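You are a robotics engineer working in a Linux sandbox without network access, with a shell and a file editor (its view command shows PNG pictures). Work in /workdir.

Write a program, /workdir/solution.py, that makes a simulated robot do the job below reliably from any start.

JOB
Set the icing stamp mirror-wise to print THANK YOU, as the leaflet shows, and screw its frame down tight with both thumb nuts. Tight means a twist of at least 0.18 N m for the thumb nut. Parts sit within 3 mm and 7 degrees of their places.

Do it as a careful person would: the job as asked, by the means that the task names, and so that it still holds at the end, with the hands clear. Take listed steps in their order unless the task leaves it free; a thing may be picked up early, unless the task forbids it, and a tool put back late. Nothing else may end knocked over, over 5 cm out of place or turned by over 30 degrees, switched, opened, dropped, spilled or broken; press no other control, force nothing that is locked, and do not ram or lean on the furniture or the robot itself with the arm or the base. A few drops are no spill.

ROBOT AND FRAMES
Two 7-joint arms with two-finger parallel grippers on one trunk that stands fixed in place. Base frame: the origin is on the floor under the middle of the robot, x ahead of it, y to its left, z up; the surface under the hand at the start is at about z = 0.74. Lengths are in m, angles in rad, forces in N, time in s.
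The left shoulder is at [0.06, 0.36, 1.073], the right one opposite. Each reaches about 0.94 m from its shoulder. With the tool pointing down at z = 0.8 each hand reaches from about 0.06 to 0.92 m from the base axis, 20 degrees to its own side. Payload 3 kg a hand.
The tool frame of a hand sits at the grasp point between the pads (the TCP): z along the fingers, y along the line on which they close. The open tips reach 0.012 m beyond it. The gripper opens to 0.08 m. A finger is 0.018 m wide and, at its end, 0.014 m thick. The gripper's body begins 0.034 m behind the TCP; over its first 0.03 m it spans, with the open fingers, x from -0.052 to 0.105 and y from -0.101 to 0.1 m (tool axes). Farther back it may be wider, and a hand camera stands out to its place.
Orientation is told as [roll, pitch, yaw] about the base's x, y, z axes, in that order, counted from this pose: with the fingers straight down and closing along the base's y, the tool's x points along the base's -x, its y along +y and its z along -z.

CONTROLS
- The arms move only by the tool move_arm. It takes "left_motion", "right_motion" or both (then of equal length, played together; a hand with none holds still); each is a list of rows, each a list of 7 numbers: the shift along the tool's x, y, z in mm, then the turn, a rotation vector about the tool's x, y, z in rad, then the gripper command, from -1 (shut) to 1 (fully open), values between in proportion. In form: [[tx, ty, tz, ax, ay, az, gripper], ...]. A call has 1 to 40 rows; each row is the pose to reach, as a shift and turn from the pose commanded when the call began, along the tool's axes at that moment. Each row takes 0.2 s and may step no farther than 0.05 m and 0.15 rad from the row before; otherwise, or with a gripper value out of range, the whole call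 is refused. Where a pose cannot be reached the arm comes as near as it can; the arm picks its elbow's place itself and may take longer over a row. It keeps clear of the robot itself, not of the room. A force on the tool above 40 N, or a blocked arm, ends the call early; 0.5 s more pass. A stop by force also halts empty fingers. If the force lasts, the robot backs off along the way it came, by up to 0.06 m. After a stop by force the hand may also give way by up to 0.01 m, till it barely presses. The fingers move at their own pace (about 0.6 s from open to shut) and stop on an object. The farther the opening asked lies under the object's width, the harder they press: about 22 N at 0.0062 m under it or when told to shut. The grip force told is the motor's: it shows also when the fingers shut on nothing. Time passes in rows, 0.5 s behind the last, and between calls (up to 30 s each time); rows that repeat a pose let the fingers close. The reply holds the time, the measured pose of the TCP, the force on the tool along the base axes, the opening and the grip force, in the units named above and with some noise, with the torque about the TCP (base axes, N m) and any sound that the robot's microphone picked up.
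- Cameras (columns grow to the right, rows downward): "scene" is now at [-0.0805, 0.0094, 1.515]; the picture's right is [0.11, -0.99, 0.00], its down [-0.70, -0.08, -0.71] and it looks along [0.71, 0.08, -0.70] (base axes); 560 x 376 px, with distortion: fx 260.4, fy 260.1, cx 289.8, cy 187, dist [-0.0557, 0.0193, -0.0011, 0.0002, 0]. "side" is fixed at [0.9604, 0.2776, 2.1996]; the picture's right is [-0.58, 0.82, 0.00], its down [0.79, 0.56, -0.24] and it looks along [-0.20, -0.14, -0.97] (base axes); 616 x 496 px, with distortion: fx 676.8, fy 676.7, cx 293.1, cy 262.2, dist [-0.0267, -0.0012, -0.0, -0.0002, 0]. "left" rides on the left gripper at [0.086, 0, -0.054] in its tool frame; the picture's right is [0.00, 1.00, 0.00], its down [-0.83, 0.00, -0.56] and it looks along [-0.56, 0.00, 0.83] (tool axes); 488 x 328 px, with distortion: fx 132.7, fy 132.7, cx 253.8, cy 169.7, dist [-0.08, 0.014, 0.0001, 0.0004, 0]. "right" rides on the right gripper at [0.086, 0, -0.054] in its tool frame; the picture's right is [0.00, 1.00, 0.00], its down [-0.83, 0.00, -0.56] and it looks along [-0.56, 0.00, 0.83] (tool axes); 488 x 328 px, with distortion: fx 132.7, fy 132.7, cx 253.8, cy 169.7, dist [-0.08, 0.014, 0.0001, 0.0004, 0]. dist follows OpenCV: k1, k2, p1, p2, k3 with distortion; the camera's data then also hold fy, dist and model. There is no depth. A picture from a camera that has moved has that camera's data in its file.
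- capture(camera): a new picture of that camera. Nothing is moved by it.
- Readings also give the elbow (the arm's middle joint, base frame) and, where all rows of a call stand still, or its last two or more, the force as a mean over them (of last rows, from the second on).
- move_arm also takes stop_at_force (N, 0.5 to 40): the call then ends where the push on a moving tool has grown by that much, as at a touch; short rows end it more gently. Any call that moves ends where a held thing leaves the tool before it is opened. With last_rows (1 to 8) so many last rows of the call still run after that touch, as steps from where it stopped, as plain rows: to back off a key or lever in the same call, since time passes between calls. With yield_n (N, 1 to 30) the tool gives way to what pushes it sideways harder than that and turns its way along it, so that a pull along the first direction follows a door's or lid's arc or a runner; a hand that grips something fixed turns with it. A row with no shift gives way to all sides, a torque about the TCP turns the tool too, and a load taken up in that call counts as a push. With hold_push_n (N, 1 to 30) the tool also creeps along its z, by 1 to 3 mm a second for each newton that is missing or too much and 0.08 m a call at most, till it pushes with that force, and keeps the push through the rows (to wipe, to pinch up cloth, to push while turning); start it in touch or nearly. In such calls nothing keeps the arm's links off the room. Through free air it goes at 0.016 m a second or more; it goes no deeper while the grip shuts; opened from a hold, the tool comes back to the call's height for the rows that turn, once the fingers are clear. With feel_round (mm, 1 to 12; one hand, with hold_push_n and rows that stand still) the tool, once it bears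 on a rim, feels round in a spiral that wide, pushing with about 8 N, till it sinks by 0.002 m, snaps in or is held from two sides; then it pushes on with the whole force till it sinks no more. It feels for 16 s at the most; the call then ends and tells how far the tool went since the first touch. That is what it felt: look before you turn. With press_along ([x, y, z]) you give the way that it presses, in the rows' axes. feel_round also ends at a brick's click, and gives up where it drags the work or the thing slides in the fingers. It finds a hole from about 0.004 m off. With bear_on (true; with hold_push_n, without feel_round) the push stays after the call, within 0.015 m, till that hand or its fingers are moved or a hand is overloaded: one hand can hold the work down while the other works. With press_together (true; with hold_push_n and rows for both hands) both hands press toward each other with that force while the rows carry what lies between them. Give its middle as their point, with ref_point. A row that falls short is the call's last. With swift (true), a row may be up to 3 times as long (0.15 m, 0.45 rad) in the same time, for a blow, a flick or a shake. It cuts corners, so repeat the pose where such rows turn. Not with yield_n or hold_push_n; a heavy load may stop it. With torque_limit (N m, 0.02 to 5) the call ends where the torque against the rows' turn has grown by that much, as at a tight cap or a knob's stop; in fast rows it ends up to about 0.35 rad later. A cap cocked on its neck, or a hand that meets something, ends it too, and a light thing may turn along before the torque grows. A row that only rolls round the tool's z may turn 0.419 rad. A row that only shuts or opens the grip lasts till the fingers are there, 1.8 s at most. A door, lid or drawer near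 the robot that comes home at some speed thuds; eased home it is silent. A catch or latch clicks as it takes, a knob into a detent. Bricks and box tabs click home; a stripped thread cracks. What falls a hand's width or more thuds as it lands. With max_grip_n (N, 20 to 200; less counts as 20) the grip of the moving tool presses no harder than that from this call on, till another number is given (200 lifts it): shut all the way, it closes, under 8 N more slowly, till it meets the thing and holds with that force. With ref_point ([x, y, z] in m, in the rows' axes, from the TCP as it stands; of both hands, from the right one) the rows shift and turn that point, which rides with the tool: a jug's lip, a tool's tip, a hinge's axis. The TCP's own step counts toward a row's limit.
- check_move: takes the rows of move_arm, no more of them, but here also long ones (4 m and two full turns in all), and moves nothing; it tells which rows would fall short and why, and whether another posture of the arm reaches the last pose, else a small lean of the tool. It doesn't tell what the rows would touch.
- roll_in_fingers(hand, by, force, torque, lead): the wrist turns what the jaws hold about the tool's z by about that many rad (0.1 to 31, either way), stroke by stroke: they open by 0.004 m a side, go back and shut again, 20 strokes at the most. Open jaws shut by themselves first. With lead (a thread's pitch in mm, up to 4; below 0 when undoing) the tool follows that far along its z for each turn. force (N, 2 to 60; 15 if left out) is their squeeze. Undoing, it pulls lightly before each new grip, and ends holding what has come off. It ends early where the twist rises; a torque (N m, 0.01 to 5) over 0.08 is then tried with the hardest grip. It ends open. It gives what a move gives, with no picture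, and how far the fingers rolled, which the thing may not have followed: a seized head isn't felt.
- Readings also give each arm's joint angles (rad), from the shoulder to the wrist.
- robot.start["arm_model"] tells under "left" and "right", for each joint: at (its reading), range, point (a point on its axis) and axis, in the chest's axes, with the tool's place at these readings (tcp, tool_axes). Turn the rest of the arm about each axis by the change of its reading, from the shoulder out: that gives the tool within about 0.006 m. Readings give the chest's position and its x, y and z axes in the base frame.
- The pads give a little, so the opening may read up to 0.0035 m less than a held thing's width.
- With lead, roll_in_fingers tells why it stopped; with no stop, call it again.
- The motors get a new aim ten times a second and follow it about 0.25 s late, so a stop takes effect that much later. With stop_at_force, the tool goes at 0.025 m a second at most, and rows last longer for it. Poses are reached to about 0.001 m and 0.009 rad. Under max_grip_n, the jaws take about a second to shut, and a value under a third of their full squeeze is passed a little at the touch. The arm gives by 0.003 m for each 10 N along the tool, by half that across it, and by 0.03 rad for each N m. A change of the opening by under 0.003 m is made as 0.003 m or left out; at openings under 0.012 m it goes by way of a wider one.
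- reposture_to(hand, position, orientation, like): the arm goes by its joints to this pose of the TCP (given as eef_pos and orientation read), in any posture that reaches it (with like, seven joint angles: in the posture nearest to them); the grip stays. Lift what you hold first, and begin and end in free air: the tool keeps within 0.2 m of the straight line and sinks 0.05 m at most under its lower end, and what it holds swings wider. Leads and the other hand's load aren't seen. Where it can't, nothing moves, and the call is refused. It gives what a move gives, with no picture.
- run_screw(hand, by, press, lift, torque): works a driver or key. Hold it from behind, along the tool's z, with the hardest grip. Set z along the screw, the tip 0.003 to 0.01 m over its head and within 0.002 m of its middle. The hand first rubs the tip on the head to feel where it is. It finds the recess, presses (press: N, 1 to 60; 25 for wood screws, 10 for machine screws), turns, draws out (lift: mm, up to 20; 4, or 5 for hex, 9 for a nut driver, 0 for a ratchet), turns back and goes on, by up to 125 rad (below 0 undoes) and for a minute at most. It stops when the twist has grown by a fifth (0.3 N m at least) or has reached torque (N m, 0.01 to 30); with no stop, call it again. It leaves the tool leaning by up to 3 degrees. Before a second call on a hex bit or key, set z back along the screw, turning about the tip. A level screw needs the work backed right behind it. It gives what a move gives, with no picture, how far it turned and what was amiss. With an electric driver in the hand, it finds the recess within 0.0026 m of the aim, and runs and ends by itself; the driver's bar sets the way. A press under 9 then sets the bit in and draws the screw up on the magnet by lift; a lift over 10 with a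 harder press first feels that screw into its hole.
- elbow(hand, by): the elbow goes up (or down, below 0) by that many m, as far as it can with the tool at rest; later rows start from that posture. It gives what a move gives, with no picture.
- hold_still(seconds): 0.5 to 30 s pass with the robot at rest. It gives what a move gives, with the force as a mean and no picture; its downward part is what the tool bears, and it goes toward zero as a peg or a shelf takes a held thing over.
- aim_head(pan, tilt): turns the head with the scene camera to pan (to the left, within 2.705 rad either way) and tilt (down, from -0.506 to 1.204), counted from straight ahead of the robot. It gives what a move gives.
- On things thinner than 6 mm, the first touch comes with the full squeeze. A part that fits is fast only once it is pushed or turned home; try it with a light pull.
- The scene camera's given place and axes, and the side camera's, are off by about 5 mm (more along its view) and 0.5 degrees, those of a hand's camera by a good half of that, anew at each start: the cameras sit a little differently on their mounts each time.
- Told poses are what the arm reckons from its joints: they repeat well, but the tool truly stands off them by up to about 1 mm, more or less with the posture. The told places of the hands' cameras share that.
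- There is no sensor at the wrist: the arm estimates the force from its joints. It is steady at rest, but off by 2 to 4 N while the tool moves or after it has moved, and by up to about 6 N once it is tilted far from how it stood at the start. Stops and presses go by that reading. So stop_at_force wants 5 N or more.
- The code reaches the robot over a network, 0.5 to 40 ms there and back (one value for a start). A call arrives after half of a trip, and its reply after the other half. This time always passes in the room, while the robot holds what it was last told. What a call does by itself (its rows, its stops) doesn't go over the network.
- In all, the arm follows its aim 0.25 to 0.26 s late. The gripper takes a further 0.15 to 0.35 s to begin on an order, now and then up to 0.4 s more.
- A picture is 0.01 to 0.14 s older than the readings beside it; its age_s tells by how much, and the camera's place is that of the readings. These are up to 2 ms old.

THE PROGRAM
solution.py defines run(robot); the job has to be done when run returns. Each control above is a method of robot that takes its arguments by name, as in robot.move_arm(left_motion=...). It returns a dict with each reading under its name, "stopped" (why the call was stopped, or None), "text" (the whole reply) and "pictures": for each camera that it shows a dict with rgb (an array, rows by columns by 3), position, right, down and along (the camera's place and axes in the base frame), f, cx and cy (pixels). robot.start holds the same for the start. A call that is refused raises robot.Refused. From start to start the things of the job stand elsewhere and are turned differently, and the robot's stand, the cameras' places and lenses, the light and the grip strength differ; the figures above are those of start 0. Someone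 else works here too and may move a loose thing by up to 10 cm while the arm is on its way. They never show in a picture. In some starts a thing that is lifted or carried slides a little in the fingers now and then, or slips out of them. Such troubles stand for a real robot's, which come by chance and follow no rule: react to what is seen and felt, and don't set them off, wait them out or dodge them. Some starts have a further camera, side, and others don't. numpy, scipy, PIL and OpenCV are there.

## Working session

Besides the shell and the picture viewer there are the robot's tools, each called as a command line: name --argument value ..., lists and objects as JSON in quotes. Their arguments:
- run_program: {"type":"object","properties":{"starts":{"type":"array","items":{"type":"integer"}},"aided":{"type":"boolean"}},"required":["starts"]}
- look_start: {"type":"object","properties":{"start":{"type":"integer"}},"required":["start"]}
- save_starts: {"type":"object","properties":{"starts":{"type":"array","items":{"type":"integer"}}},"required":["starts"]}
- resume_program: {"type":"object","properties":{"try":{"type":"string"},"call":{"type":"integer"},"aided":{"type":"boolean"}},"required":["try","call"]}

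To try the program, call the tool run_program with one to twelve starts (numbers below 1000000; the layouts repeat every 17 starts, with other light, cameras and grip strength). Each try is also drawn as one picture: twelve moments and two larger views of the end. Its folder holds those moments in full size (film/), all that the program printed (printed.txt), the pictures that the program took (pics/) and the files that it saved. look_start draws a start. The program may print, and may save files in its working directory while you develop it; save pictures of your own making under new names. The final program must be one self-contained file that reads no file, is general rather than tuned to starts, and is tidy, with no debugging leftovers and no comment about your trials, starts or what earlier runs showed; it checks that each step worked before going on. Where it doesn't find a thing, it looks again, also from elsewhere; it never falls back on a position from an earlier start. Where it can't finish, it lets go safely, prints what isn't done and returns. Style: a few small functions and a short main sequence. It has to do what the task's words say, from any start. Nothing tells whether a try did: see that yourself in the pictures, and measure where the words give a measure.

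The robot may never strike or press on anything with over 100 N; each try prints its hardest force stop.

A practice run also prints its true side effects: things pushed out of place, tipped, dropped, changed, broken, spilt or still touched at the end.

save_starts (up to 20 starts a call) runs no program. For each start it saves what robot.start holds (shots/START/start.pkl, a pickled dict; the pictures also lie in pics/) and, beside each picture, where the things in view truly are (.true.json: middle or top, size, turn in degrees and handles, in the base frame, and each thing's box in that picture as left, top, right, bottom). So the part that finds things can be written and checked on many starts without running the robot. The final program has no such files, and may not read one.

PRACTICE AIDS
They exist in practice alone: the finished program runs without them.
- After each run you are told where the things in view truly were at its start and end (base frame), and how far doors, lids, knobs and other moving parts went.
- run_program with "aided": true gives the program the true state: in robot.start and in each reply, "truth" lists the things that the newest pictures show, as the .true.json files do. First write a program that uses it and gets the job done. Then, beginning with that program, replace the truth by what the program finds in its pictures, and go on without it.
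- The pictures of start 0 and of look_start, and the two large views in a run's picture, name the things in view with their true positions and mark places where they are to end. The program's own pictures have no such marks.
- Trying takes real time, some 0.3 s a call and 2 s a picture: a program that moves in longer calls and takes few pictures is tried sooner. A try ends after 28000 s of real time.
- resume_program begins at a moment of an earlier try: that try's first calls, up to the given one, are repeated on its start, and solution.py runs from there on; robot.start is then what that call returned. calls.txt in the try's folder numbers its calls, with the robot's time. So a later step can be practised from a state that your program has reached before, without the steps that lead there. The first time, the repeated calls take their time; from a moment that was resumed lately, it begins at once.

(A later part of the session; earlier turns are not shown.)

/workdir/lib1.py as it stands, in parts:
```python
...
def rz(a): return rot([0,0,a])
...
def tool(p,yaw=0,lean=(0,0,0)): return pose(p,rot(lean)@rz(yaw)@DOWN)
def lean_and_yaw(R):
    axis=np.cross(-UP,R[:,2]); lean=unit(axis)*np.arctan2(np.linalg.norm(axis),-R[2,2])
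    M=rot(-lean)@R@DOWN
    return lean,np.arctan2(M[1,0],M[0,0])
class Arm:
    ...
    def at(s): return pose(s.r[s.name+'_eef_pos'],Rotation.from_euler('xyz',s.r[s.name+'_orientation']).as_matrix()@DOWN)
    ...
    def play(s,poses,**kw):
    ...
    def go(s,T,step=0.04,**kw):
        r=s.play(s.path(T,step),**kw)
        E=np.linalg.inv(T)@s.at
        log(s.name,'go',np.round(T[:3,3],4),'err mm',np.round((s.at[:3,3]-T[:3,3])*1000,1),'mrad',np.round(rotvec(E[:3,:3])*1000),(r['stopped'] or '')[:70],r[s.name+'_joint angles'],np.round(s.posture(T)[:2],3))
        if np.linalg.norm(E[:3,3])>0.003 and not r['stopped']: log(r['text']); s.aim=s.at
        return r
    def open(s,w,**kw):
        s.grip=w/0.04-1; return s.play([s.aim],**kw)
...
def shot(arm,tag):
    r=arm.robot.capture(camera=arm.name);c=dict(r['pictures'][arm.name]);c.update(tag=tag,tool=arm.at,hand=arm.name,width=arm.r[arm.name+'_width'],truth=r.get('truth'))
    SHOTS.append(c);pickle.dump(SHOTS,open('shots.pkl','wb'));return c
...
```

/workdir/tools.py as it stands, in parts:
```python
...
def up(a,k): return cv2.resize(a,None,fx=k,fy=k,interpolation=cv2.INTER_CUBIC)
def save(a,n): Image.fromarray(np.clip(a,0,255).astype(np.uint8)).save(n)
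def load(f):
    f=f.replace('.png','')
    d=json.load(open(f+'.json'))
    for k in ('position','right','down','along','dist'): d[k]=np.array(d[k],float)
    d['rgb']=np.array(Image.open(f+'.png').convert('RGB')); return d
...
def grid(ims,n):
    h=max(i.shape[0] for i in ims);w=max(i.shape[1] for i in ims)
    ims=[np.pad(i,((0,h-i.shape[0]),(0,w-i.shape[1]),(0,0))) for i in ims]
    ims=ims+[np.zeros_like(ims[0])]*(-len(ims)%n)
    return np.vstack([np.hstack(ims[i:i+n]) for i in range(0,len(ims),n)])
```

run_program --starts '[0]' --aided true

```text
start 0: the program ran to its end; ended at 127 s after 76 calls; force stops 0; side effects: tile o is still touched; picture: runs/007_start0/film.png
truly, at the start (base frame, m): stamp block middle [0.751, 0.077, 0.771], turned 90.0 degrees; letter t tile middle [0.625, 0.406, 0.764], turned 47.0 degrees; letter h tile middle [0.524, 0.017, 0.75], turned 38.0 degrees; letter a tile middle [0.852, -0.027, 0.764], turned 162.0 degrees; letter n tile middle [0.852, 0.404, 0.764], turned -169.0 degrees; letter k tile middle [0.69, 0.387, 0.764], turned 93.0 degrees; heart tile middle [0.63, -0.111, 0.764], turned 24.0 degrees; letter y tile middle [0.856, -0.093, 0.764], turned -84.0 degrees; letter o tile middle [0.731, 0.274, 0.764], turned 31.0 degrees; letter u tile middle [0.751, -0.197, 0.758], turned -32.0 degrees; heart tile middle [0.784, 0.4, 0.764], turned -60.0 degrees; stamp frame middle [0.614, 0.107, 0.771], turned -87.0 degrees; thumb nut middle [0.579, 0.34, 0.757], turned 149.0 degrees; thumb nut middle [0.577, -0.07, 0.757], turned -97.0 degrees; frame rest middle [0.614, 0.107, 0.758], turned -87.0 degrees; blue prep board middle [0.709, 0.113, 0.746], turned -87.0 degrees
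truly, at the end (base frame, m): stamp block middle [0.75, 0.08, 0.771], turned 90.0 degrees; letter t tile middle [0.625, 0.405, 0.764], turned 47.0 degrees; letter h tile middle [0.524, 0.017, 0.75], turned 38.0 degrees; letter a tile middle [0.852, -0.027, 0.764], turned 162.0 degrees; letter n tile middle [0.852, 0.404, 0.764], turned -169.0 degrees; letter k tile middle [0.69, 0.387, 0.764], turned 93.0 degrees; heart tile middle [0.63, -0.111, 0.764], turned 24.0 degrees; letter y tile middle [0.857, -0.093, 0.764], turned -84.0 degrees; letter o tile middle [0.729, 0.08, 0.788], turned -88.0 degrees; letter u tile middle [0.751, -0.198, 0.758], turned -32.0 degrees; heart tile middle [0.784, 0.4, 0.764], turned -60.0 degrees; stamp frame middle [0.614, 0.107, 0.771], turned -87.0 degrees; thumb nut middle [0.579, 0.34, 0.757], turned 149.0 degrees; thumb nut middle [0.577, -0.07, 0.757], turned -97.0 degrees; blue prep board middle [0.709, 0.113, 0.746], turned -87.0 degrees; frame rest middle [0.614, 0.107, 0.758], turned -87.0 degrees
board [0.7307 0.2739 0.7714]
-1.6 0.0 [-1.8  0.2] [-2.100e+00 -1.000e-01  7.958e+02] [-1.0, -0.8, 2.3] True
-1.2 0.0 [-1.9  0.3] [-1.500e+00  5.000e-01  7.921e+02] [0.6, 0.1, -1.8] True
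-0.8 0.0 [-1.3 -0.7] [-6.000e-01  0.000e+00  7.917e+02] [0.0, -0.3, -1.1] True
-0.4 0.0 [-0.8  0.1] [-2.000e-01 -3.000e-01  7.914e+02] [0.9, 1.3, 2.0] True
-0.0 0.0 [0.  0.2] [-1.000e-01  1.000e-01  7.916e+02] [0.1, 0.8, 0.6] True
0.4 0.0 [-0.4  0.2] [ 5.000e-01 -8.000e-01  7.946e+02] [-2.6, 2.6, 0.4] True
0.8 0.0 [0.1 0.5] [2.000e-01 5.000e-01 7.934e+02] [-0.7, -0.6, 0.9] True
1.2 0.0 [1.4 0.6] [9.000e-01 3.000e-01 7.915e+02] [1.6, -1.3, 1.1] True
1.6 0.0 [2.  0.3] [  1.3   0.  793.3] [0.9, 0.4, -1.3] True
0.0 -1.6 [ 0.6 -1.5] [  1.   -1.6 791.7] [1.9, 2.2, 0.5] True
0.0 -1.2 [-0.6 -1.7] [ 3.000e-01 -1.800e+00  7.916e+02] [-1.4, 1.9, 0.1] True
0.0 -0.8 [-0.3 -0.7] [-1.000e-01 -6.000e-01  7.916e+02] [0.5, 1.3, -0.3] True
0.0 -0.4 [-0.1 -0.6] [ 0.000e+00 -7.000e-01  7.916e+02] [0.3, 2.0, 1.2] True
0.0 -0.0 [-0.1  0.5] [1.000e-01 0.000e+00 7.918e+02] [0.6, -0.7, -0.5] True
0.0 0.4 [-0.3  1.2] [2.000e-01 4.000e-01 7.916e+02] [0.0, -0.3, 0.0] True
0.0 0.8 [-0.6  1.8] [-4.000e-01  1.200e+00  7.914e+02] [-0.9, -0.5, -0.4] True
0.0 1.2 [-0.5  1.7] [  0.    1.  791.5] [1.3, 2.5, -0.4] True
0.0 1.6 [-0.5  2. ] [  0.    1.2 791.5] [1.3, -0.2, 0.0] True
feel 1.5 1.0 [  4.8   1.9 791.5] [-1.3, 6.1, 9.2] None 17.5 ["left joints allow a turn about the tool's z of: [2.967, -3.491]", 'the left tool went since the first touch: [0.0033, 0.0006, 0.0]']
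feel -1.2 1.5 [3.100e+00 2.000e-01 7.915e+02] [0.7, 4.1, 9.0] None 17.39999999999999 ["left joints allow a turn about the tool's z of: [2.967, -3.491]", 'the left tool went since the first touch: [0.0031, -0.0011, -0.0042]']
feel 0 -1.5 [7.000e-01 2.300e+00 7.914e+02] [-3.2, -1.6, 8.2] None 17.5 ["left joints allow a turn about the tool's z of: [2.967, -3.491]", 'the left tool went since the first touch: [0.0002, 0.0036, 0.0]']
```

```bash
cd /workdir
cat >> lib1.py <<'E'
np.set_printoptions(suppress=True,linewidth=200)
def extra(r): return [l for l in r['text'].split('\n') if not l.startswith(('left','right','chest','head','t:'))]
def truth(arm):
    t=shot(arm,'t')['truth'];return t
def tr(arm,name):
    print([(t['centre'],t['yaw'],t['tilt']) for t in truth(arm) if name in t['name']])
E
cat > ex1.py <<'E'
def run(robot):
    L=Arm(robot,'left');R=Arm(robot,'right')
    R.go(tool([0.48,-0.36,1.0]))
    L.grip=-0.65
    fy=np.radians(-86.6);f=np.array([0.6135,0.1078,0]);g=rz(fy)@[0,-0.0508,0]
    L.go(tool(f+g+[0,0,0.82],fy));L.go(tool(f+g+[0,0,0.780],fy));shot(L,'a');r=L.open(0);print(r['left_width'],r['left_gripper_force'])
    L.go(tool(f+g+[0,0,0.79],fy),step=0.005);tr(L,'stamp frame')
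    L.go(tool(f+g+[0,0,0.825],fy),step=0.01);tr(L,'stamp frame');r=robot.hold_still(seconds=3);print(r['left_mean force'],r['left_width']);tr(L,'stamp frame')
    yaw=np.radians(-89.4);c=np.array([0.7504,0.0774,0]);g=rz(yaw)@[0,-0.0508,0]
    L.go(tool(c+g+[0,0,0.825],yaw),step=0.02);tr(L,'stamp frame')
    L.go(tool(c+g+[0,0,0.812],yaw),step=0.02);tr(L,'stamp frame')
    r=L.go(tool(c+g+[0,0,0.785],yaw),stop_at_force=7,step=0.002);print(L.at[:3,3],r['stopped'],extra(r));tr(L,'stamp')
    L.open(0.012);L.go(tool(c+g+[0,0,0.83],yaw));tr(L,'stamp')
    L.grip=0.2
    L.go(tool([0.62,0.3,0.83],0));n=[t for t in truth(L) if 'nut' in t['name'] and t['centre'][1]>0.1][0]['centre']
    L.go(tool([n[0],n[1],0.80],0));n=[t for t in truth(L) if 'nut' in t['name'] and t['centre'][1]>0.1][0]['centre']
    L.go(tool([n[0],n[1],0.80],0));L.go(tool([n[0],n[1],0.766],0));r=L.open(0);print(r['left_width']);L.go(tool([n[0],n[1],0.83],0));shot(L,'nut')
    s=c+rz(yaw)@[-0.094,0,0]
    L.go(tool(s+[0,0,0.83],0));L.go(tool(s+[0,0,0.81],0));tr(L,'nut')
    r=L.go(tool(s+[0,0,0.79],0),stop_at_force=7,step=0.002);print(L.at[:3,3],r['stopped'],extra(r));tr(L,'nut')
    for k in range(4):
        r=robot.roll_in_fingers(hand='left',by=12,lead=1.0,torque=0.25);print(r['text'] if k==0 else extra(r),r['t'],r['stopped'],r['left_eef_pos'],r['left_contact_force']);tr(L,'nut');tr(L,'block')
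E
cat lib1.py ex1.py > solution.py
```

```text
(no output)
```

run_program --starts '[0]' --aided true

```text
start 0: the program ran to its end; ended at 236 s after 46 calls; force stops 0; side effects: frame rest tipped; frame rest on the floor; picture: runs/008_start0/film.png
truly, at the start (base frame, m): stamp block middle [0.751, 0.077, 0.771], turned 90.0 degrees; letter t tile middle [0.625, 0.406, 0.764], turned 47.0 degrees; letter h tile middle [0.524, 0.017, 0.75], turned 38.0 degrees; letter a tile middle [0.852, -0.027, 0.764], turned 162.0 degrees; letter n tile middle [0.852, 0.404, 0.764], turned -169.0 degrees; letter k tile middle [0.69, 0.387, 0.764], turned 93.0 degrees; heart tile middle [0.63, -0.111, 0.764], turned 24.0 degrees; letter y tile middle [0.856, -0.093, 0.764], turned -84.0 degrees; letter o tile middle [0.731, 0.274, 0.764], turned 31.0 degrees; letter u tile middle [0.751, -0.197, 0.758], turned -32.0 degrees; heart tile middle [0.784, 0.4, 0.764], turned -60.0 degrees; stamp frame middle [0.614, 0.107, 0.771], turned -87.0 degrees; thumb nut middle [0.579, 0.34, 0.757], turned 149.0 degrees; thumb nut middle [0.577, -0.07, 0.757], turned -97.0 degrees; frame rest middle [0.614, 0.107, 0.758], turned -87.0 degrees; blue prep board middle [0.709, 0.113, 0.746], turned -87.0 degrees
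truly, at the end (base frame, m): stamp block middle [0.735, 0.272, 0.771], turned -88.0 degrees; letter t tile middle [0.625, 0.406, 0.764], turned 47.0 degrees; letter h tile middle [0.524, 0.017, 0.75], turned 38.0 degrees; letter a tile middle [0.849, -0.035, 0.764], turned 178.0 degrees; letter n tile middle [0.852, 0.404, 0.764], turned -169.0 degrees; letter k tile middle [0.691, 0.392, 0.764], turned 92.0 degrees; heart tile middle [0.63, -0.111, 0.764], turned 24.0 degrees; letter y tile middle [0.856, -0.093, 0.764], turned -84.0 degrees; letter o tile middle [0.935, 0.043, 0.752], turned -63.0 degrees; letter u tile middle [0.751, -0.198, 0.758], turned -32.0 degrees; heart tile middle [0.784, 0.4, 0.764], turned -60.0 degrees; stamp frame middle [0.735, 0.272, 0.784], turned 92.0 degrees; thumb nut middle [0.738, 0.178, 0.785], turned -46.0 degrees; thumb nut middle [0.577, -0.07, 0.757], turned -97.0 degrees; blue prep board middle [0.709, 0.113, 0.746], turned -87.0 degrees; icing stamp leaflet middle [1.05, 0.226, 0.873], turned -90.0 degrees
commanded pose now lies on the row's line, as far along as the tool got ["stopped in row 14 (left hand): the force on the tool changed by as much as was asked; the commanded pose now lies on the row's line, as far along as the tool got"]
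[([0.75, 0.077, 0.771], 90.0, 0), ([0.75, 0.077, 0.784], -90.0, 0)]
[([0.75, 0.077, 0.771], 90.0, 0), ([0.75, 0.077, 0.784], -90.0, 0)]
0.0262
[([0.75, 0.172, 0.8], 149.0, 0), ([0.577, -0.07, 0.757], -97.0, 0)]
[0.7495 0.1711 0.7999] stopped in row 7 (left hand): the force on the tool changed by as much as was asked; the commanded pose now lies on the row's line, as far along as the tool got ["stopped in row 7 (left hand): the force on the tool changed by as much as was asked; the commanded pose now lies on the row's line, as far along as the tool got"]
[([0.751, 0.171, 0.791], 149.0, 0), ([0.577, -0.07, 0.757], -97.0, 0)]
t: 73.5
left_eef_pos: [0.7493, 0.1703, 0.7981]
left_orientation: [-0.009, -0.002, -2.573]
left_contact_force: [0.9, 2.0, 0.0]
left_mean force: [0.82, 1.92, -0.11]
left_moment: [-0.31, 0.17, -0.02]
left_width: 0.0411
left_gripper_force: 0.0
left_joint angles: [-0.056, 0.929, 0.415, 1.45, -0.445, 0.864, -2.068]
left_elbow: [0.3599, 0.3439, 1.202]
right_eef_pos: [0.4802, -0.3596, 0.9999]
right_orientation: [0.0, 0.0, 0.0]
right_contact_force: [-0.3, 1.0, 1.4]
right_mean force: [-0.29, 1.0, 1.41]
right_moment: [0.01, -0.13, -0.04]
right_width: 0.0799
right_gripper_force: 0.0
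right_joint angles: [0.045, -0.286, -0.044, 2.581, -0.017, 0.846, 0.014]
right_elbow: [0.0501, -0.3639, 1.3989]
chest position: [0.0001, -0.0, 1.0731]
chest axes: [[1.0, 0.0, 0.0], [0.0, 1.0, 0.0], [0.0, 0.0, 1.0]]
head pan, tilt: [0.112, 0.78]
fingers rolled: 12.008
strokes: 5 73.5 None [0.7493, 0.1703, 0.7981] [0.9, 2.0, 0.0]
[([0.749, 0.17, 0.789], -179.0, 0), ([0.577, -0.07, 0.757], -97.0, 0)]
[([0.749, 0.076, 0.771], 90.0, 0)]
['fingers rolled: 12.008', 'strokes: 5'] 122.6 None [0.7491, 0.1701, 0.7972] [-1.1, 1.2, -1.0]
[([0.748, 0.17, 0.787], -146.0, 0), ([0.577, -0.07, 0.757], -97.0, 0)]
[([0.748, 0.076, 0.771], 90.0, 0)]
['fingers rolled: 12.008', 'strokes: 6'] 171.8 None [0.7476, 0.1695, 0.7959] [-1.1, -1.4, 1.6]
[([0.747, 0.169, 0.785], -114.0, 0), ([0.577, -0.07, 0.757], -97.0, 0)]
[([0.748, 0.075, 0.771], 90.0, 0)]
['heard: thud', 'fingers rolled: 11.868', 'strokes: 9'] 235.5 None [0.7479, 0.169, 0.7958] [0.0, 0.3, 0.2]
[([0.738, 0.178, 0.785], -46.0, 0), ([0.577, -0.07, 0.757], -97.0, 0)]
[([0.735, 0.272, 0.771], -88.0, 0)]
```

```bash
cd /workdir; d=$(ls -d runs/* | tail -1); head -16 $d/printed.txt | cut -c1-400; python3 -c "
from tools import *
S=pickle.load(open('$d/shots.pkl','rb'));print(len(S))
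save(grid([up(S[i]['rgb'][:280,60:440],1.6) for i in (0,3,5,6,10,12)],3),'v/a.png')"
```

```text
0.0027 22.1
[([0.612, 0.107, 0.781], -86.0, 1)]
[([0.612, 0.107, 0.816], -86.0, 1)]
[1.61, 0.34, -2.46] 0.0027
[([0.612, 0.107, 0.816], -86.0, 1)]
[([0.749, 0.077, 0.815], -89.0, 1)]
[([0.749, 0.077, 0.803], -90.0, 1)]
[0.6991 0.0768 0.7928] stopped in row 14 (left hand): the force on the tool changed by as much as was asked; the commanded pose now lies on the row's line, as far along as the tool got ["stopped in row 14 (left hand): the force on the tool changed by as much as was asked; the commanded pose now lies on the row's line, as far along as the tool got"]
[([0.75, 0.077, 0.771], 90.0, 0), ([0.75, 0.077, 0.784], -90.0, 0)]
[([0.75, 0.077, 0.771], 90.0, 0), ([0.75, 0.077, 0.784], -90.0, 0)]
0.0262
[([0.75, 0.172, 0.8], 149.0, 0), ([0.577, -0.07, 0.757], -97.0, 0)]
[0.7495 0.1711 0.7999] stopped in row 7 (left hand): the force on the tool changed by as much as was asked; the commanded pose now lies on the row's line, as far along as the tool got ["stopped in row 7 (left hand): the force on the tool changed by as much as was asked; the commanded pose now lies on the row's line, as far along as the tool got"]
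[([0.751, 0.171, 0.791], 149.0, 0), ([0.577, -0.07, 0.757], -97.0, 0)]
t: 73.5
left_eef_pos: [0.7493, 0.1703, 0.7981]
21
```

View /workdir/v/a.png

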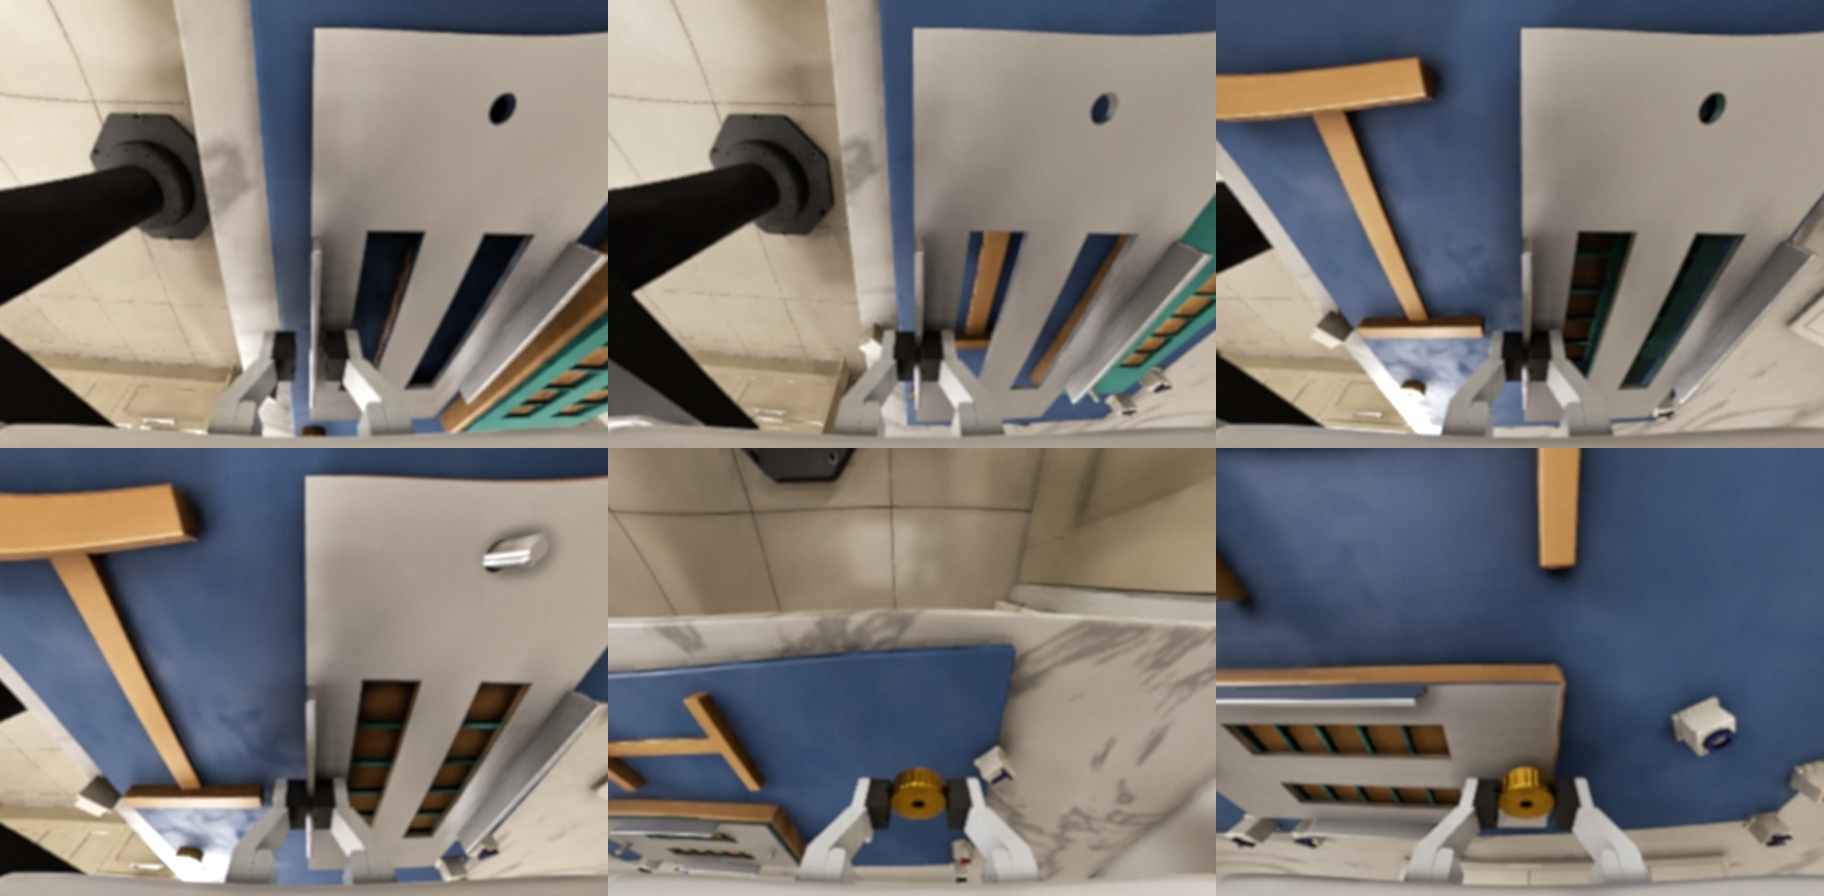

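```bash
cd /workdir
grep -n roll runs/008_start0/calls.txt
cat > ex1.py <<'E'
def run(robot):
    L=Arm(robot,'left');R=Arm(robot,'right')
    R.grip=-1
    c=np.array([0.7485,0.076,0]);yaw=np.radians(-89.4)
    p=c+rz(yaw)@[0.095,-0.034,0]
    R.go(tool([0.65,-0.1,0.86],1.57));R.go(tool(p+[0,0,0.83],1.57));R.go(tool(p+[0,0,0.795],1.57))
    r=R.play([R.aim]*5,hold_push_n=12,bear_on=True);print(R.at[:3,3],r['right_contact_force'],extra(r))
    for k in range(2):
        r=robot.roll_in_fingers(hand='left',by=20,lead=1.0,torque=0.25);print(extra(r),r['t'],r['stopped'],r['left_eef_pos'],r['left_orientation'],r['left_moment'],r['right_contact_force']);tr(L,'nut');tr(L,'block')
        if r['stopped']: break
    L.r=r;L.aim=L.at
    L.go(tool(L.at[:3,3],0));L.open(0)
    y=0
    for k in range(24):
        y-=0.05
        r=L.play([tool(L.aim[:3,3],y)]*3);m=r['left_moment'][2]
        print('%.2f'%y,r['left_orientation'][2],m,extra(r),[t['yaw'] for t in r['truth'] if 'nut' in t['name']][:1] if 'truth' in r else '', end=' | ')
        if k%4==3: tr(L,'nut')
    tr(L,'block')
E
cat lib1.py ex1.py > solution.py
```

```text
35:35 73.5 s roll_in_fingers
38:38 122.6 s roll_in_fingers
41:41 171.8 s roll_in_fingers
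44:44 235.5 s roll_in_fingers
```

resume_program --try "008_start0" --call 38 --aided true

```text
start 0: the program ran to its end; ended at 220 s after 41 calls; force stops 0; side effects: stamp frame is still touched; stamp nut is still touched; picture: runs/009_start0/film.png
truly, at the start (base frame, m): stamp block middle [0.751, 0.077, 0.771], turned 90.0 degrees; letter t tile middle [0.625, 0.406, 0.764], turned 47.0 degrees; letter h tile middle [0.524, 0.017, 0.75], turned 38.0 degrees; letter a tile middle [0.852, -0.027, 0.764], turned 162.0 degrees; letter n tile middle [0.852, 0.404, 0.764], turned -169.0 degrees; letter k tile middle [0.69, 0.387, 0.764], turned 93.0 degrees; heart tile middle [0.63, -0.111, 0.764], turned 24.0 degrees; letter y tile middle [0.856, -0.093, 0.764], turned -84.0 degrees; letter o tile middle [0.731, 0.274, 0.764], turned 31.0 degrees; letter u tile middle [0.751, -0.197, 0.758], turned -32.0 degrees; heart tile middle [0.784, 0.4, 0.764], turned -60.0 degrees; stamp frame middle [0.614, 0.107, 0.771], turned -87.0 degrees; thumb nut middle [0.579, 0.34, 0.757], turned 149.0 degrees; thumb nut middle [0.577, -0.07, 0.757], turned -97.0 degrees; frame rest middle [0.614, 0.107, 0.758], turned -87.0 degrees; blue prep board middle [0.709, 0.113, 0.746], turned -87.0 degrees
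truly, at the end (base frame, m): stamp block middle [0.748, 0.076, 0.771], turned 90.0 degrees; letter t tile middle [0.625, 0.406, 0.764], turned 47.0 degrees; letter h tile middle [0.524, 0.017, 0.75], turned 38.0 degrees; letter a tile middle [0.852, -0.027, 0.764], turned 162.0 degrees; letter n tile middle [0.852, 0.404, 0.764], turned -169.0 degrees; letter k tile middle [0.69, 0.387, 0.764], turned 93.0 degrees; heart tile middle [0.63, -0.111, 0.764], turned 24.0 degrees; letter y tile middle [0.857, -0.093, 0.764], turned -84.0 degrees; letter o tile middle [0.731, 0.274, 0.764], turned 31.0 degrees; letter u tile middle [0.751, -0.198, 0.758], turned -32.0 degrees; heart tile middle [0.784, 0.4, 0.764], turned -60.0 degrees; stamp frame middle [0.748, 0.076, 0.784], turned -89.0 degrees; thumb nut middle [0.748, 0.17, 0.785], turned 118.0 degrees; thumb nut middle [0.577, -0.07, 0.757], turned -97.0 degrees; blue prep board middle [0.709, 0.113, 0.746], turned -87.0 degrees; frame rest middle [0.613, 0.107, 0.758], turned -87.0 degrees
[ 0.7168 -0.0193  0.7916] [-2.8, -1.1, 12.3] []
['fingers rolled: 13.648', 'strokes: 7', 'stopped: the twist at the wrist rose to the torque asked for'] 186.9 the twist at the wrist rose to the torque asked for [0.7478, 0.17, 0.7981] [-0.024, -0.005, -2.918] [-0.11, -0.04, 0.1] [-0.3, 1.2, 11.7]
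[([0.748, 0.17, 0.785], 121.0, 0), ([0.577, -0.07, 0.757], -97.0, 0)]
[([0.748, 0.076, 0.771], 90.0, 0)]
-0.05 -0.04 0.12 [] [121.0] | -0.10 -0.093 0.03 [] [121.0] | -0.15 -0.15 -0.02 [] [121.0] | -0.20 -0.192 0.05 [] [121.0] | [([0.748, 0.17, 0.785], 121.0, 0), ([0.577, -0.07, 0.757], -97.0, 0)]
-0.25 -0.244 0.15 [] [121.0] | -0.30 -0.288 0.23 [] [121.0] | -0.35 -0.34 0.2 [] [120.0] | -0.40 -0.391 0.2 [] [120.0] | [([0.748, 0.17, 0.785], 120.0, 0), ([0.577, -0.07, 0.757], -97.0, 0)]
-0.45 -0.44 0.2 [] [119.0] | -0.50 -0.492 0.11 [] [119.0] | -0.55 -0.539 0.13 [] [119.0] | -0.60 -0.592 0.12 [] [119.0] | [([0.748, 0.17, 0.785], 119.0, 0), ([0.577, -0.07, 0.757], -97.0, 0)]
-0.65 -0.646 0.08 [] [119.0] | -0.70 -0.695 0.11 [] [119.0] | -0.75 -0.744 0.05 [] [119.0] | -0.80 -0.793 0.13 [] [119.0] | [([0.748, 0.17, 0.785], 119.0, 0), ([0.577, -0.07, 0.757], -97.0, 0)]
-0.85 -0.841 0.23 [] [119.0] | -0.90 -0.888 0.27 [] [118.0] | -0.95 -0.939 0.27 [] [118.0] | -1.00 -0.988 0.24 [] [118.0] | [([0.748, 0.17, 0.785], 118.0, 0), ([0.577, -0.07, 0.757], -97.0, 0)]
-1.05 -1.035 0.26 [] [118.0] | -1.10 -1.092 0.22 [] [118.0] | -1.15 -1.138 0.17 [] [118.0] | -1.20 -1.19 0.19 [] [118.0] | [([0.748, 0.17, 0.785], 118.0, 0), ([0.577, -0.07, 0.757], -97.0, 0)]
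[([0.748, 0.076, 0.771], 90.0, 0)]
```

```bash
cd /workdir; grep -n roll runs/009_start0/calls.txt; cat > ex1.py <<'E'
def run(robot):
    L=Arm(robot,'left');R=Arm(robot,'right')
    def nut(r): return [t['yaw'] for t in truth(L) if 'nut' in t['name']][0]
    def sweep(w,y0,d,n=30):
        L.open(0.04);L.go(tool(L.aim[:3,3],y0));r=L.open(w);M=[]
        for k in range(n):
            r=L.play([tool(L.aim[:3,3],y0+d*(k+1))]*3);M.append(r['left_moment'][2])
        print(w,d,np.round(np.mean(M[3:]),3),np.round(np.std(M[3:]),3),np.array(M),r['left_width'],r['left_gripper_force'],nut(r),extra(r))
    L.aim=tool(L.at[:3,3],lean_and_yaw(L.at[:3,:3])[1])
    sweep(0.04,0,-0.05);sweep(0.04,-1.5,0.05);sweep(0.04,0,-0.05);sweep(0,0,-0.05)
    L.open(0.04);L.go(tool(L.aim[:3,3],0))
    for tq in (0.3,0.5,1.0):
        r=robot.roll_in_fingers(hand='left',by=2,torque=tq,force=60);print(tq,extra(r),r['t'],nut(r))
    L.r=r;L.aim=tool(L.at[:3,3],lean_and_yaw(L.at[:3,:3])[1])
    sweep(0,-1.5,0.02)
E
cat lib1.py ex1.py > solution.py
```

```text
35:35 73.5 s roll_in_fingers
38:38 122.6 s roll_in_fingers
43:43 186.9 s roll_in_fingers
```

resume_program --try "009_start0" --call 43 --aided true

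```text
start 0: the program ran to its end; ended at 422 s after 179 calls; force stops 0; side effects: stamp frame is still touched; stamp nut is still touched; picture: runs/010_start0/film.png
truly, at the start (base frame, m): stamp block middle [0.751, 0.077, 0.771], turned 90.0 degrees; letter t tile middle [0.625, 0.406, 0.764], turned 47.0 degrees; letter h tile middle [0.524, 0.017, 0.75], turned 38.0 degrees; letter a tile middle [0.852, -0.027, 0.764], turned 162.0 degrees; letter n tile middle [0.852, 0.404, 0.764], turned -169.0 degrees; letter k tile middle [0.69, 0.387, 0.764], turned 93.0 degrees; heart tile middle [0.63, -0.111, 0.764], turned 24.0 degrees; letter y tile middle [0.856, -0.093, 0.764], turned -84.0 degrees; letter o tile middle [0.731, 0.274, 0.764], turned 31.0 degrees; letter u tile middle [0.751, -0.197, 0.758], turned -32.0 degrees; heart tile middle [0.784, 0.4, 0.764], turned -60.0 degrees; stamp frame middle [0.614, 0.107, 0.771], turned -87.0 degrees; thumb nut middle [0.579, 0.34, 0.757], turned 149.0 degrees; thumb nut middle [0.577, -0.07, 0.757], turned -97.0 degrees; frame rest middle [0.614, 0.107, 0.758], turned -87.0 degrees; blue prep board middle [0.709, 0.113, 0.746], turned -87.0 degrees
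truly, at the end (base frame, m): stamp block middle [0.747, 0.077, 0.771], turned 91.0 degrees; letter t tile middle [0.625, 0.406, 0.764], turned 47.0 degrees; letter h tile middle [0.524, 0.017, 0.75], turned 38.0 degrees; letter a tile middle [0.852, -0.027, 0.764], turned 162.0 degrees; letter n tile middle [0.852, 0.404, 0.764], turned -169.0 degrees; letter k tile middle [0.69, 0.387, 0.764], turned 93.0 degrees; heart tile middle [0.63, -0.111, 0.764], turned 24.0 degrees; letter y tile middle [0.856, -0.093, 0.764], turned -84.0 degrees; letter o tile middle [0.731, 0.274, 0.764], turned 31.0 degrees; letter u tile middle [0.751, -0.2, 0.757], turned -33.0 degrees; heart tile middle [0.784, 0.4, 0.764], turned -60.0 degrees; stamp frame middle [0.748, 0.077, 0.784], turned -89.0 degrees; thumb nut middle [0.746, 0.171, 0.785], turned 139.0 degrees; thumb nut middle [0.577, -0.07, 0.757], turned -97.0 degrees; blue prep board middle [0.709, 0.113, 0.746], turned -87.0 degrees; frame rest middle [0.612, 0.107, 0.758], turned -87.0 degrees
0.04 -0.05 0.077 0.037 [ 0.07 -0.01  0.01  0.02  0.04  0.05  0.01  0.09  0.11  0.07  0.04  0.06  0.06  0.05  0.05  0.07  0.11  0.11  0.1   0.15  0.13  0.12  0.08  0.09  0.01  0.06  0.12  0.09  0.12  0.07] 0.0415 0.0 122.0 []
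0.04 0.05 0.062 0.05 [ 0.04 -0.02  0.01  0.07  0.09  0.1   0.05  0.04  0.    0.09 -0.01 -0.01 -0.06  0.    0.04  0.04  0.08  0.08  0.16  0.1   0.07  0.1   0.12  0.12  0.13  0.12  0.05  0.02  0.04  0.05] 0.0415 0.0 122.0 []
0.04 -0.05 0.085 0.055 [ 0.07  0.02 -0.02 -0.02  0.03  0.13  0.16  0.18  0.14  0.11  0.1   0.09  0.01  0.06  0.11  0.06  0.08  0.01  0.04  0.12  0.1   0.21  0.14  0.11  0.03  0.    0.08  0.1   0.07  0.05] 0.0415 0.1 122.0 []
0 -0.05 0.173 0.054 [0.08 0.08 0.12 0.09 0.09 0.24 0.24 0.18 0.24 0.22 0.25 0.21 0.17 0.14 0.1  0.16 0.22 0.18 0.12 0.14 0.15 0.15 0.1  0.12 0.12 0.12 0.23 0.25 0.24 0.21] 0.0258 21.9 117.0 []
0.3 ['fingers rolled: 2.007', 'strokes: 2'] 348.7 116.0
0.5 ['fingers rolled: 2.007', 'strokes: 3'] 366.9 116.0
1.0 ['fingers rolled: 2.007', 'strokes: 2'] 382.4 115.0
0 0.02 -0.021 0.038 [ 0.03  0.05  0.06  0.03  0.04 -0.01 -0.04 -0.05 -0.05 -0.06 -0.05 -0.08 -0.09 -0.05 -0.04 -0.07 -0.04 -0.02  0.04 -0.06  0.   -0.02  0.01  0.02 -0.01  0.   -0.01  0.05  0.01 -0.02] 0.0255 22.2 139.0 []
```

```bash
cd /workdir; cat > ex1.py <<'E'
def run(robot):
    L=Arm(robot,'left');R=Arm(robot,'right')
    def nut(): return [t['yaw'] for t in truth(L) if 'nut' in t['name']][0]
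    p=L.at[:3,3].copy();L.aim=tool(p,lean_and_yaw(L.at[:3,:3])[1])
    for w in (0.04,0):
        D=[]
        for k in range(6):
            L.open(0.04);L.go(tool(p,0));L.open(w);m0=L.play([L.aim]*2)['left_moment'][2]
            m=[L.play([tool(p,-0.1*i) for i in range(1,6)])['left_moment'][2]]
            for j in range(3): m.append(robot.hold_still(seconds=0.5)['left_moment'][2])
            D.append(np.array(m)-m0)
        print(w,np.mean(D,0).round(3),np.std(D,0).round(3),nut())
    for w,lims in ((0.04,(0.1,0.15)),(0,(0.15,0.2,0.25,0.3,0.35))):
        for lim in lims:
            o=[]
            for k in range(4):
                L.open(0.04);L.go(tool(p,0));L.open(w)
                r=L.play([tool(p,-0.06*i) for i in range(1,9)],torque_limit=lim);o.append((bool(r['stopped']),r['left_orientation'][2]))
            print(w,lim,o)
    print(nut())
    for f in (10,15,20,25,30):
        L.open(0.04);L.go(tool(p+[0,0,0.002],0));L.open(0)
        r=L.play([L.aim]*15,hold_push_n=f);print(f,((L.at[2,3]-p[2]-0.002)*1e3).round(1),r['left_contact_force']);L.aim=L.at
E
cat lib1.py ex1.py > solution.py
```

```text
(no output)
```

resume_program --try "009_start0" --call 43 --aided true

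```text
start 0: the program ran to its end; ended at 482 s after 232 calls; force stops 0; side effects: stamp frame is still touched; stamp nut is still touched; picture: runs/011_start0/film.png
truly, at the start (base frame, m): stamp block middle [0.751, 0.077, 0.771], turned 90.0 degrees; letter t tile middle [0.625, 0.406, 0.764], turned 47.0 degrees; letter h tile middle [0.524, 0.017, 0.75], turned 38.0 degrees; letter a tile middle [0.852, -0.027, 0.764], turned 162.0 degrees; letter n tile middle [0.852, 0.404, 0.764], turned -169.0 degrees; letter k tile middle [0.69, 0.387, 0.764], turned 93.0 degrees; heart tile middle [0.63, -0.111, 0.764], turned 24.0 degrees; letter y tile middle [0.856, -0.093, 0.764], turned -84.0 degrees; letter o tile middle [0.731, 0.274, 0.764], turned 31.0 degrees; letter u tile middle [0.751, -0.197, 0.758], turned -32.0 degrees; heart tile middle [0.784, 0.4, 0.764], turned -60.0 degrees; stamp frame middle [0.614, 0.107, 0.771], turned -87.0 degrees; thumb nut middle [0.579, 0.34, 0.757], turned 149.0 degrees; thumb nut middle [0.577, -0.07, 0.757], turned -97.0 degrees; frame rest middle [0.614, 0.107, 0.758], turned -87.0 degrees; blue prep board middle [0.709, 0.113, 0.746], turned -87.0 degrees
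truly, at the end (base frame, m): stamp block middle [0.752, 0.075, 0.771], turned 88.0 degrees; letter t tile middle [0.625, 0.405, 0.764], turned 47.0 degrees; letter h tile middle [0.524, 0.017, 0.75], turned 38.0 degrees; letter a tile middle [0.852, -0.027, 0.764], turned 162.0 degrees; letter n tile middle [0.852, 0.404, 0.764], turned -169.0 degrees; letter k tile middle [0.69, 0.387, 0.764], turned 93.0 degrees; heart tile middle [0.63, -0.111, 0.764], turned 24.0 degrees; letter y tile middle [0.857, -0.093, 0.764], turned -84.0 degrees; letter o tile middle [0.732, 0.274, 0.764], turned 31.0 degrees; letter u tile middle [0.751, -0.2, 0.757], turned -34.0 degrees; heart tile middle [0.785, 0.399, 0.764], turned -60.0 degrees; stamp frame middle [0.752, 0.075, 0.784], turned -92.0 degrees; thumb nut middle [0.755, 0.169, 0.785], turned 109.0 degrees; thumb nut middle [0.577, -0.07, 0.757], turned -97.0 degrees; blue prep board middle [0.709, 0.113, 0.746], turned -87.0 degrees; frame rest middle [0.613, 0.107, 0.758], turned -87.0 degrees
0.04 [ 0.007 -0.007 -0.007 -0.005] [0.052 0.053 0.053 0.055] 122.0
0 [0.1   0.055 0.05  0.045] [0.098 0.083 0.089 0.087] 117.0
0.04 0.1 [(False, -0.473), (False, -0.478), (False, -0.475), (False, -0.48)]
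0.04 0.15 [(False, -0.478), (False, -0.478), (False, -0.48), (False, -0.478)]
0 0.15 [(True, -0.056), (True, -0.024), (True, -0.021), (True, -0.178)]
0 0.2 [(True, -0.283), (True, -0.37), (False, -0.477), (True, -0.332)]
0 0.25 [(False, -0.471), (True, -0.358), (False, -0.468), (True, -0.431)]
0 0.3 [(False, -0.482), (True, -0.451), (False, -0.473), (False, -0.475)]
0 0.35 [(False, -0.477), (False, -0.475), (False, -0.476), (False, -0.477)]
110.0
10 0.1 [0.6, 0.5, 9.0]
15 -8.3 [-2.8, 0.0, 15.2]
20 -8.3 [-5.6, 0.4, 18.8]
25 -8.4 [-7.0, 0.6, 24.9]
30 -8.4 [-9.2, 0.0, 30.6]
```

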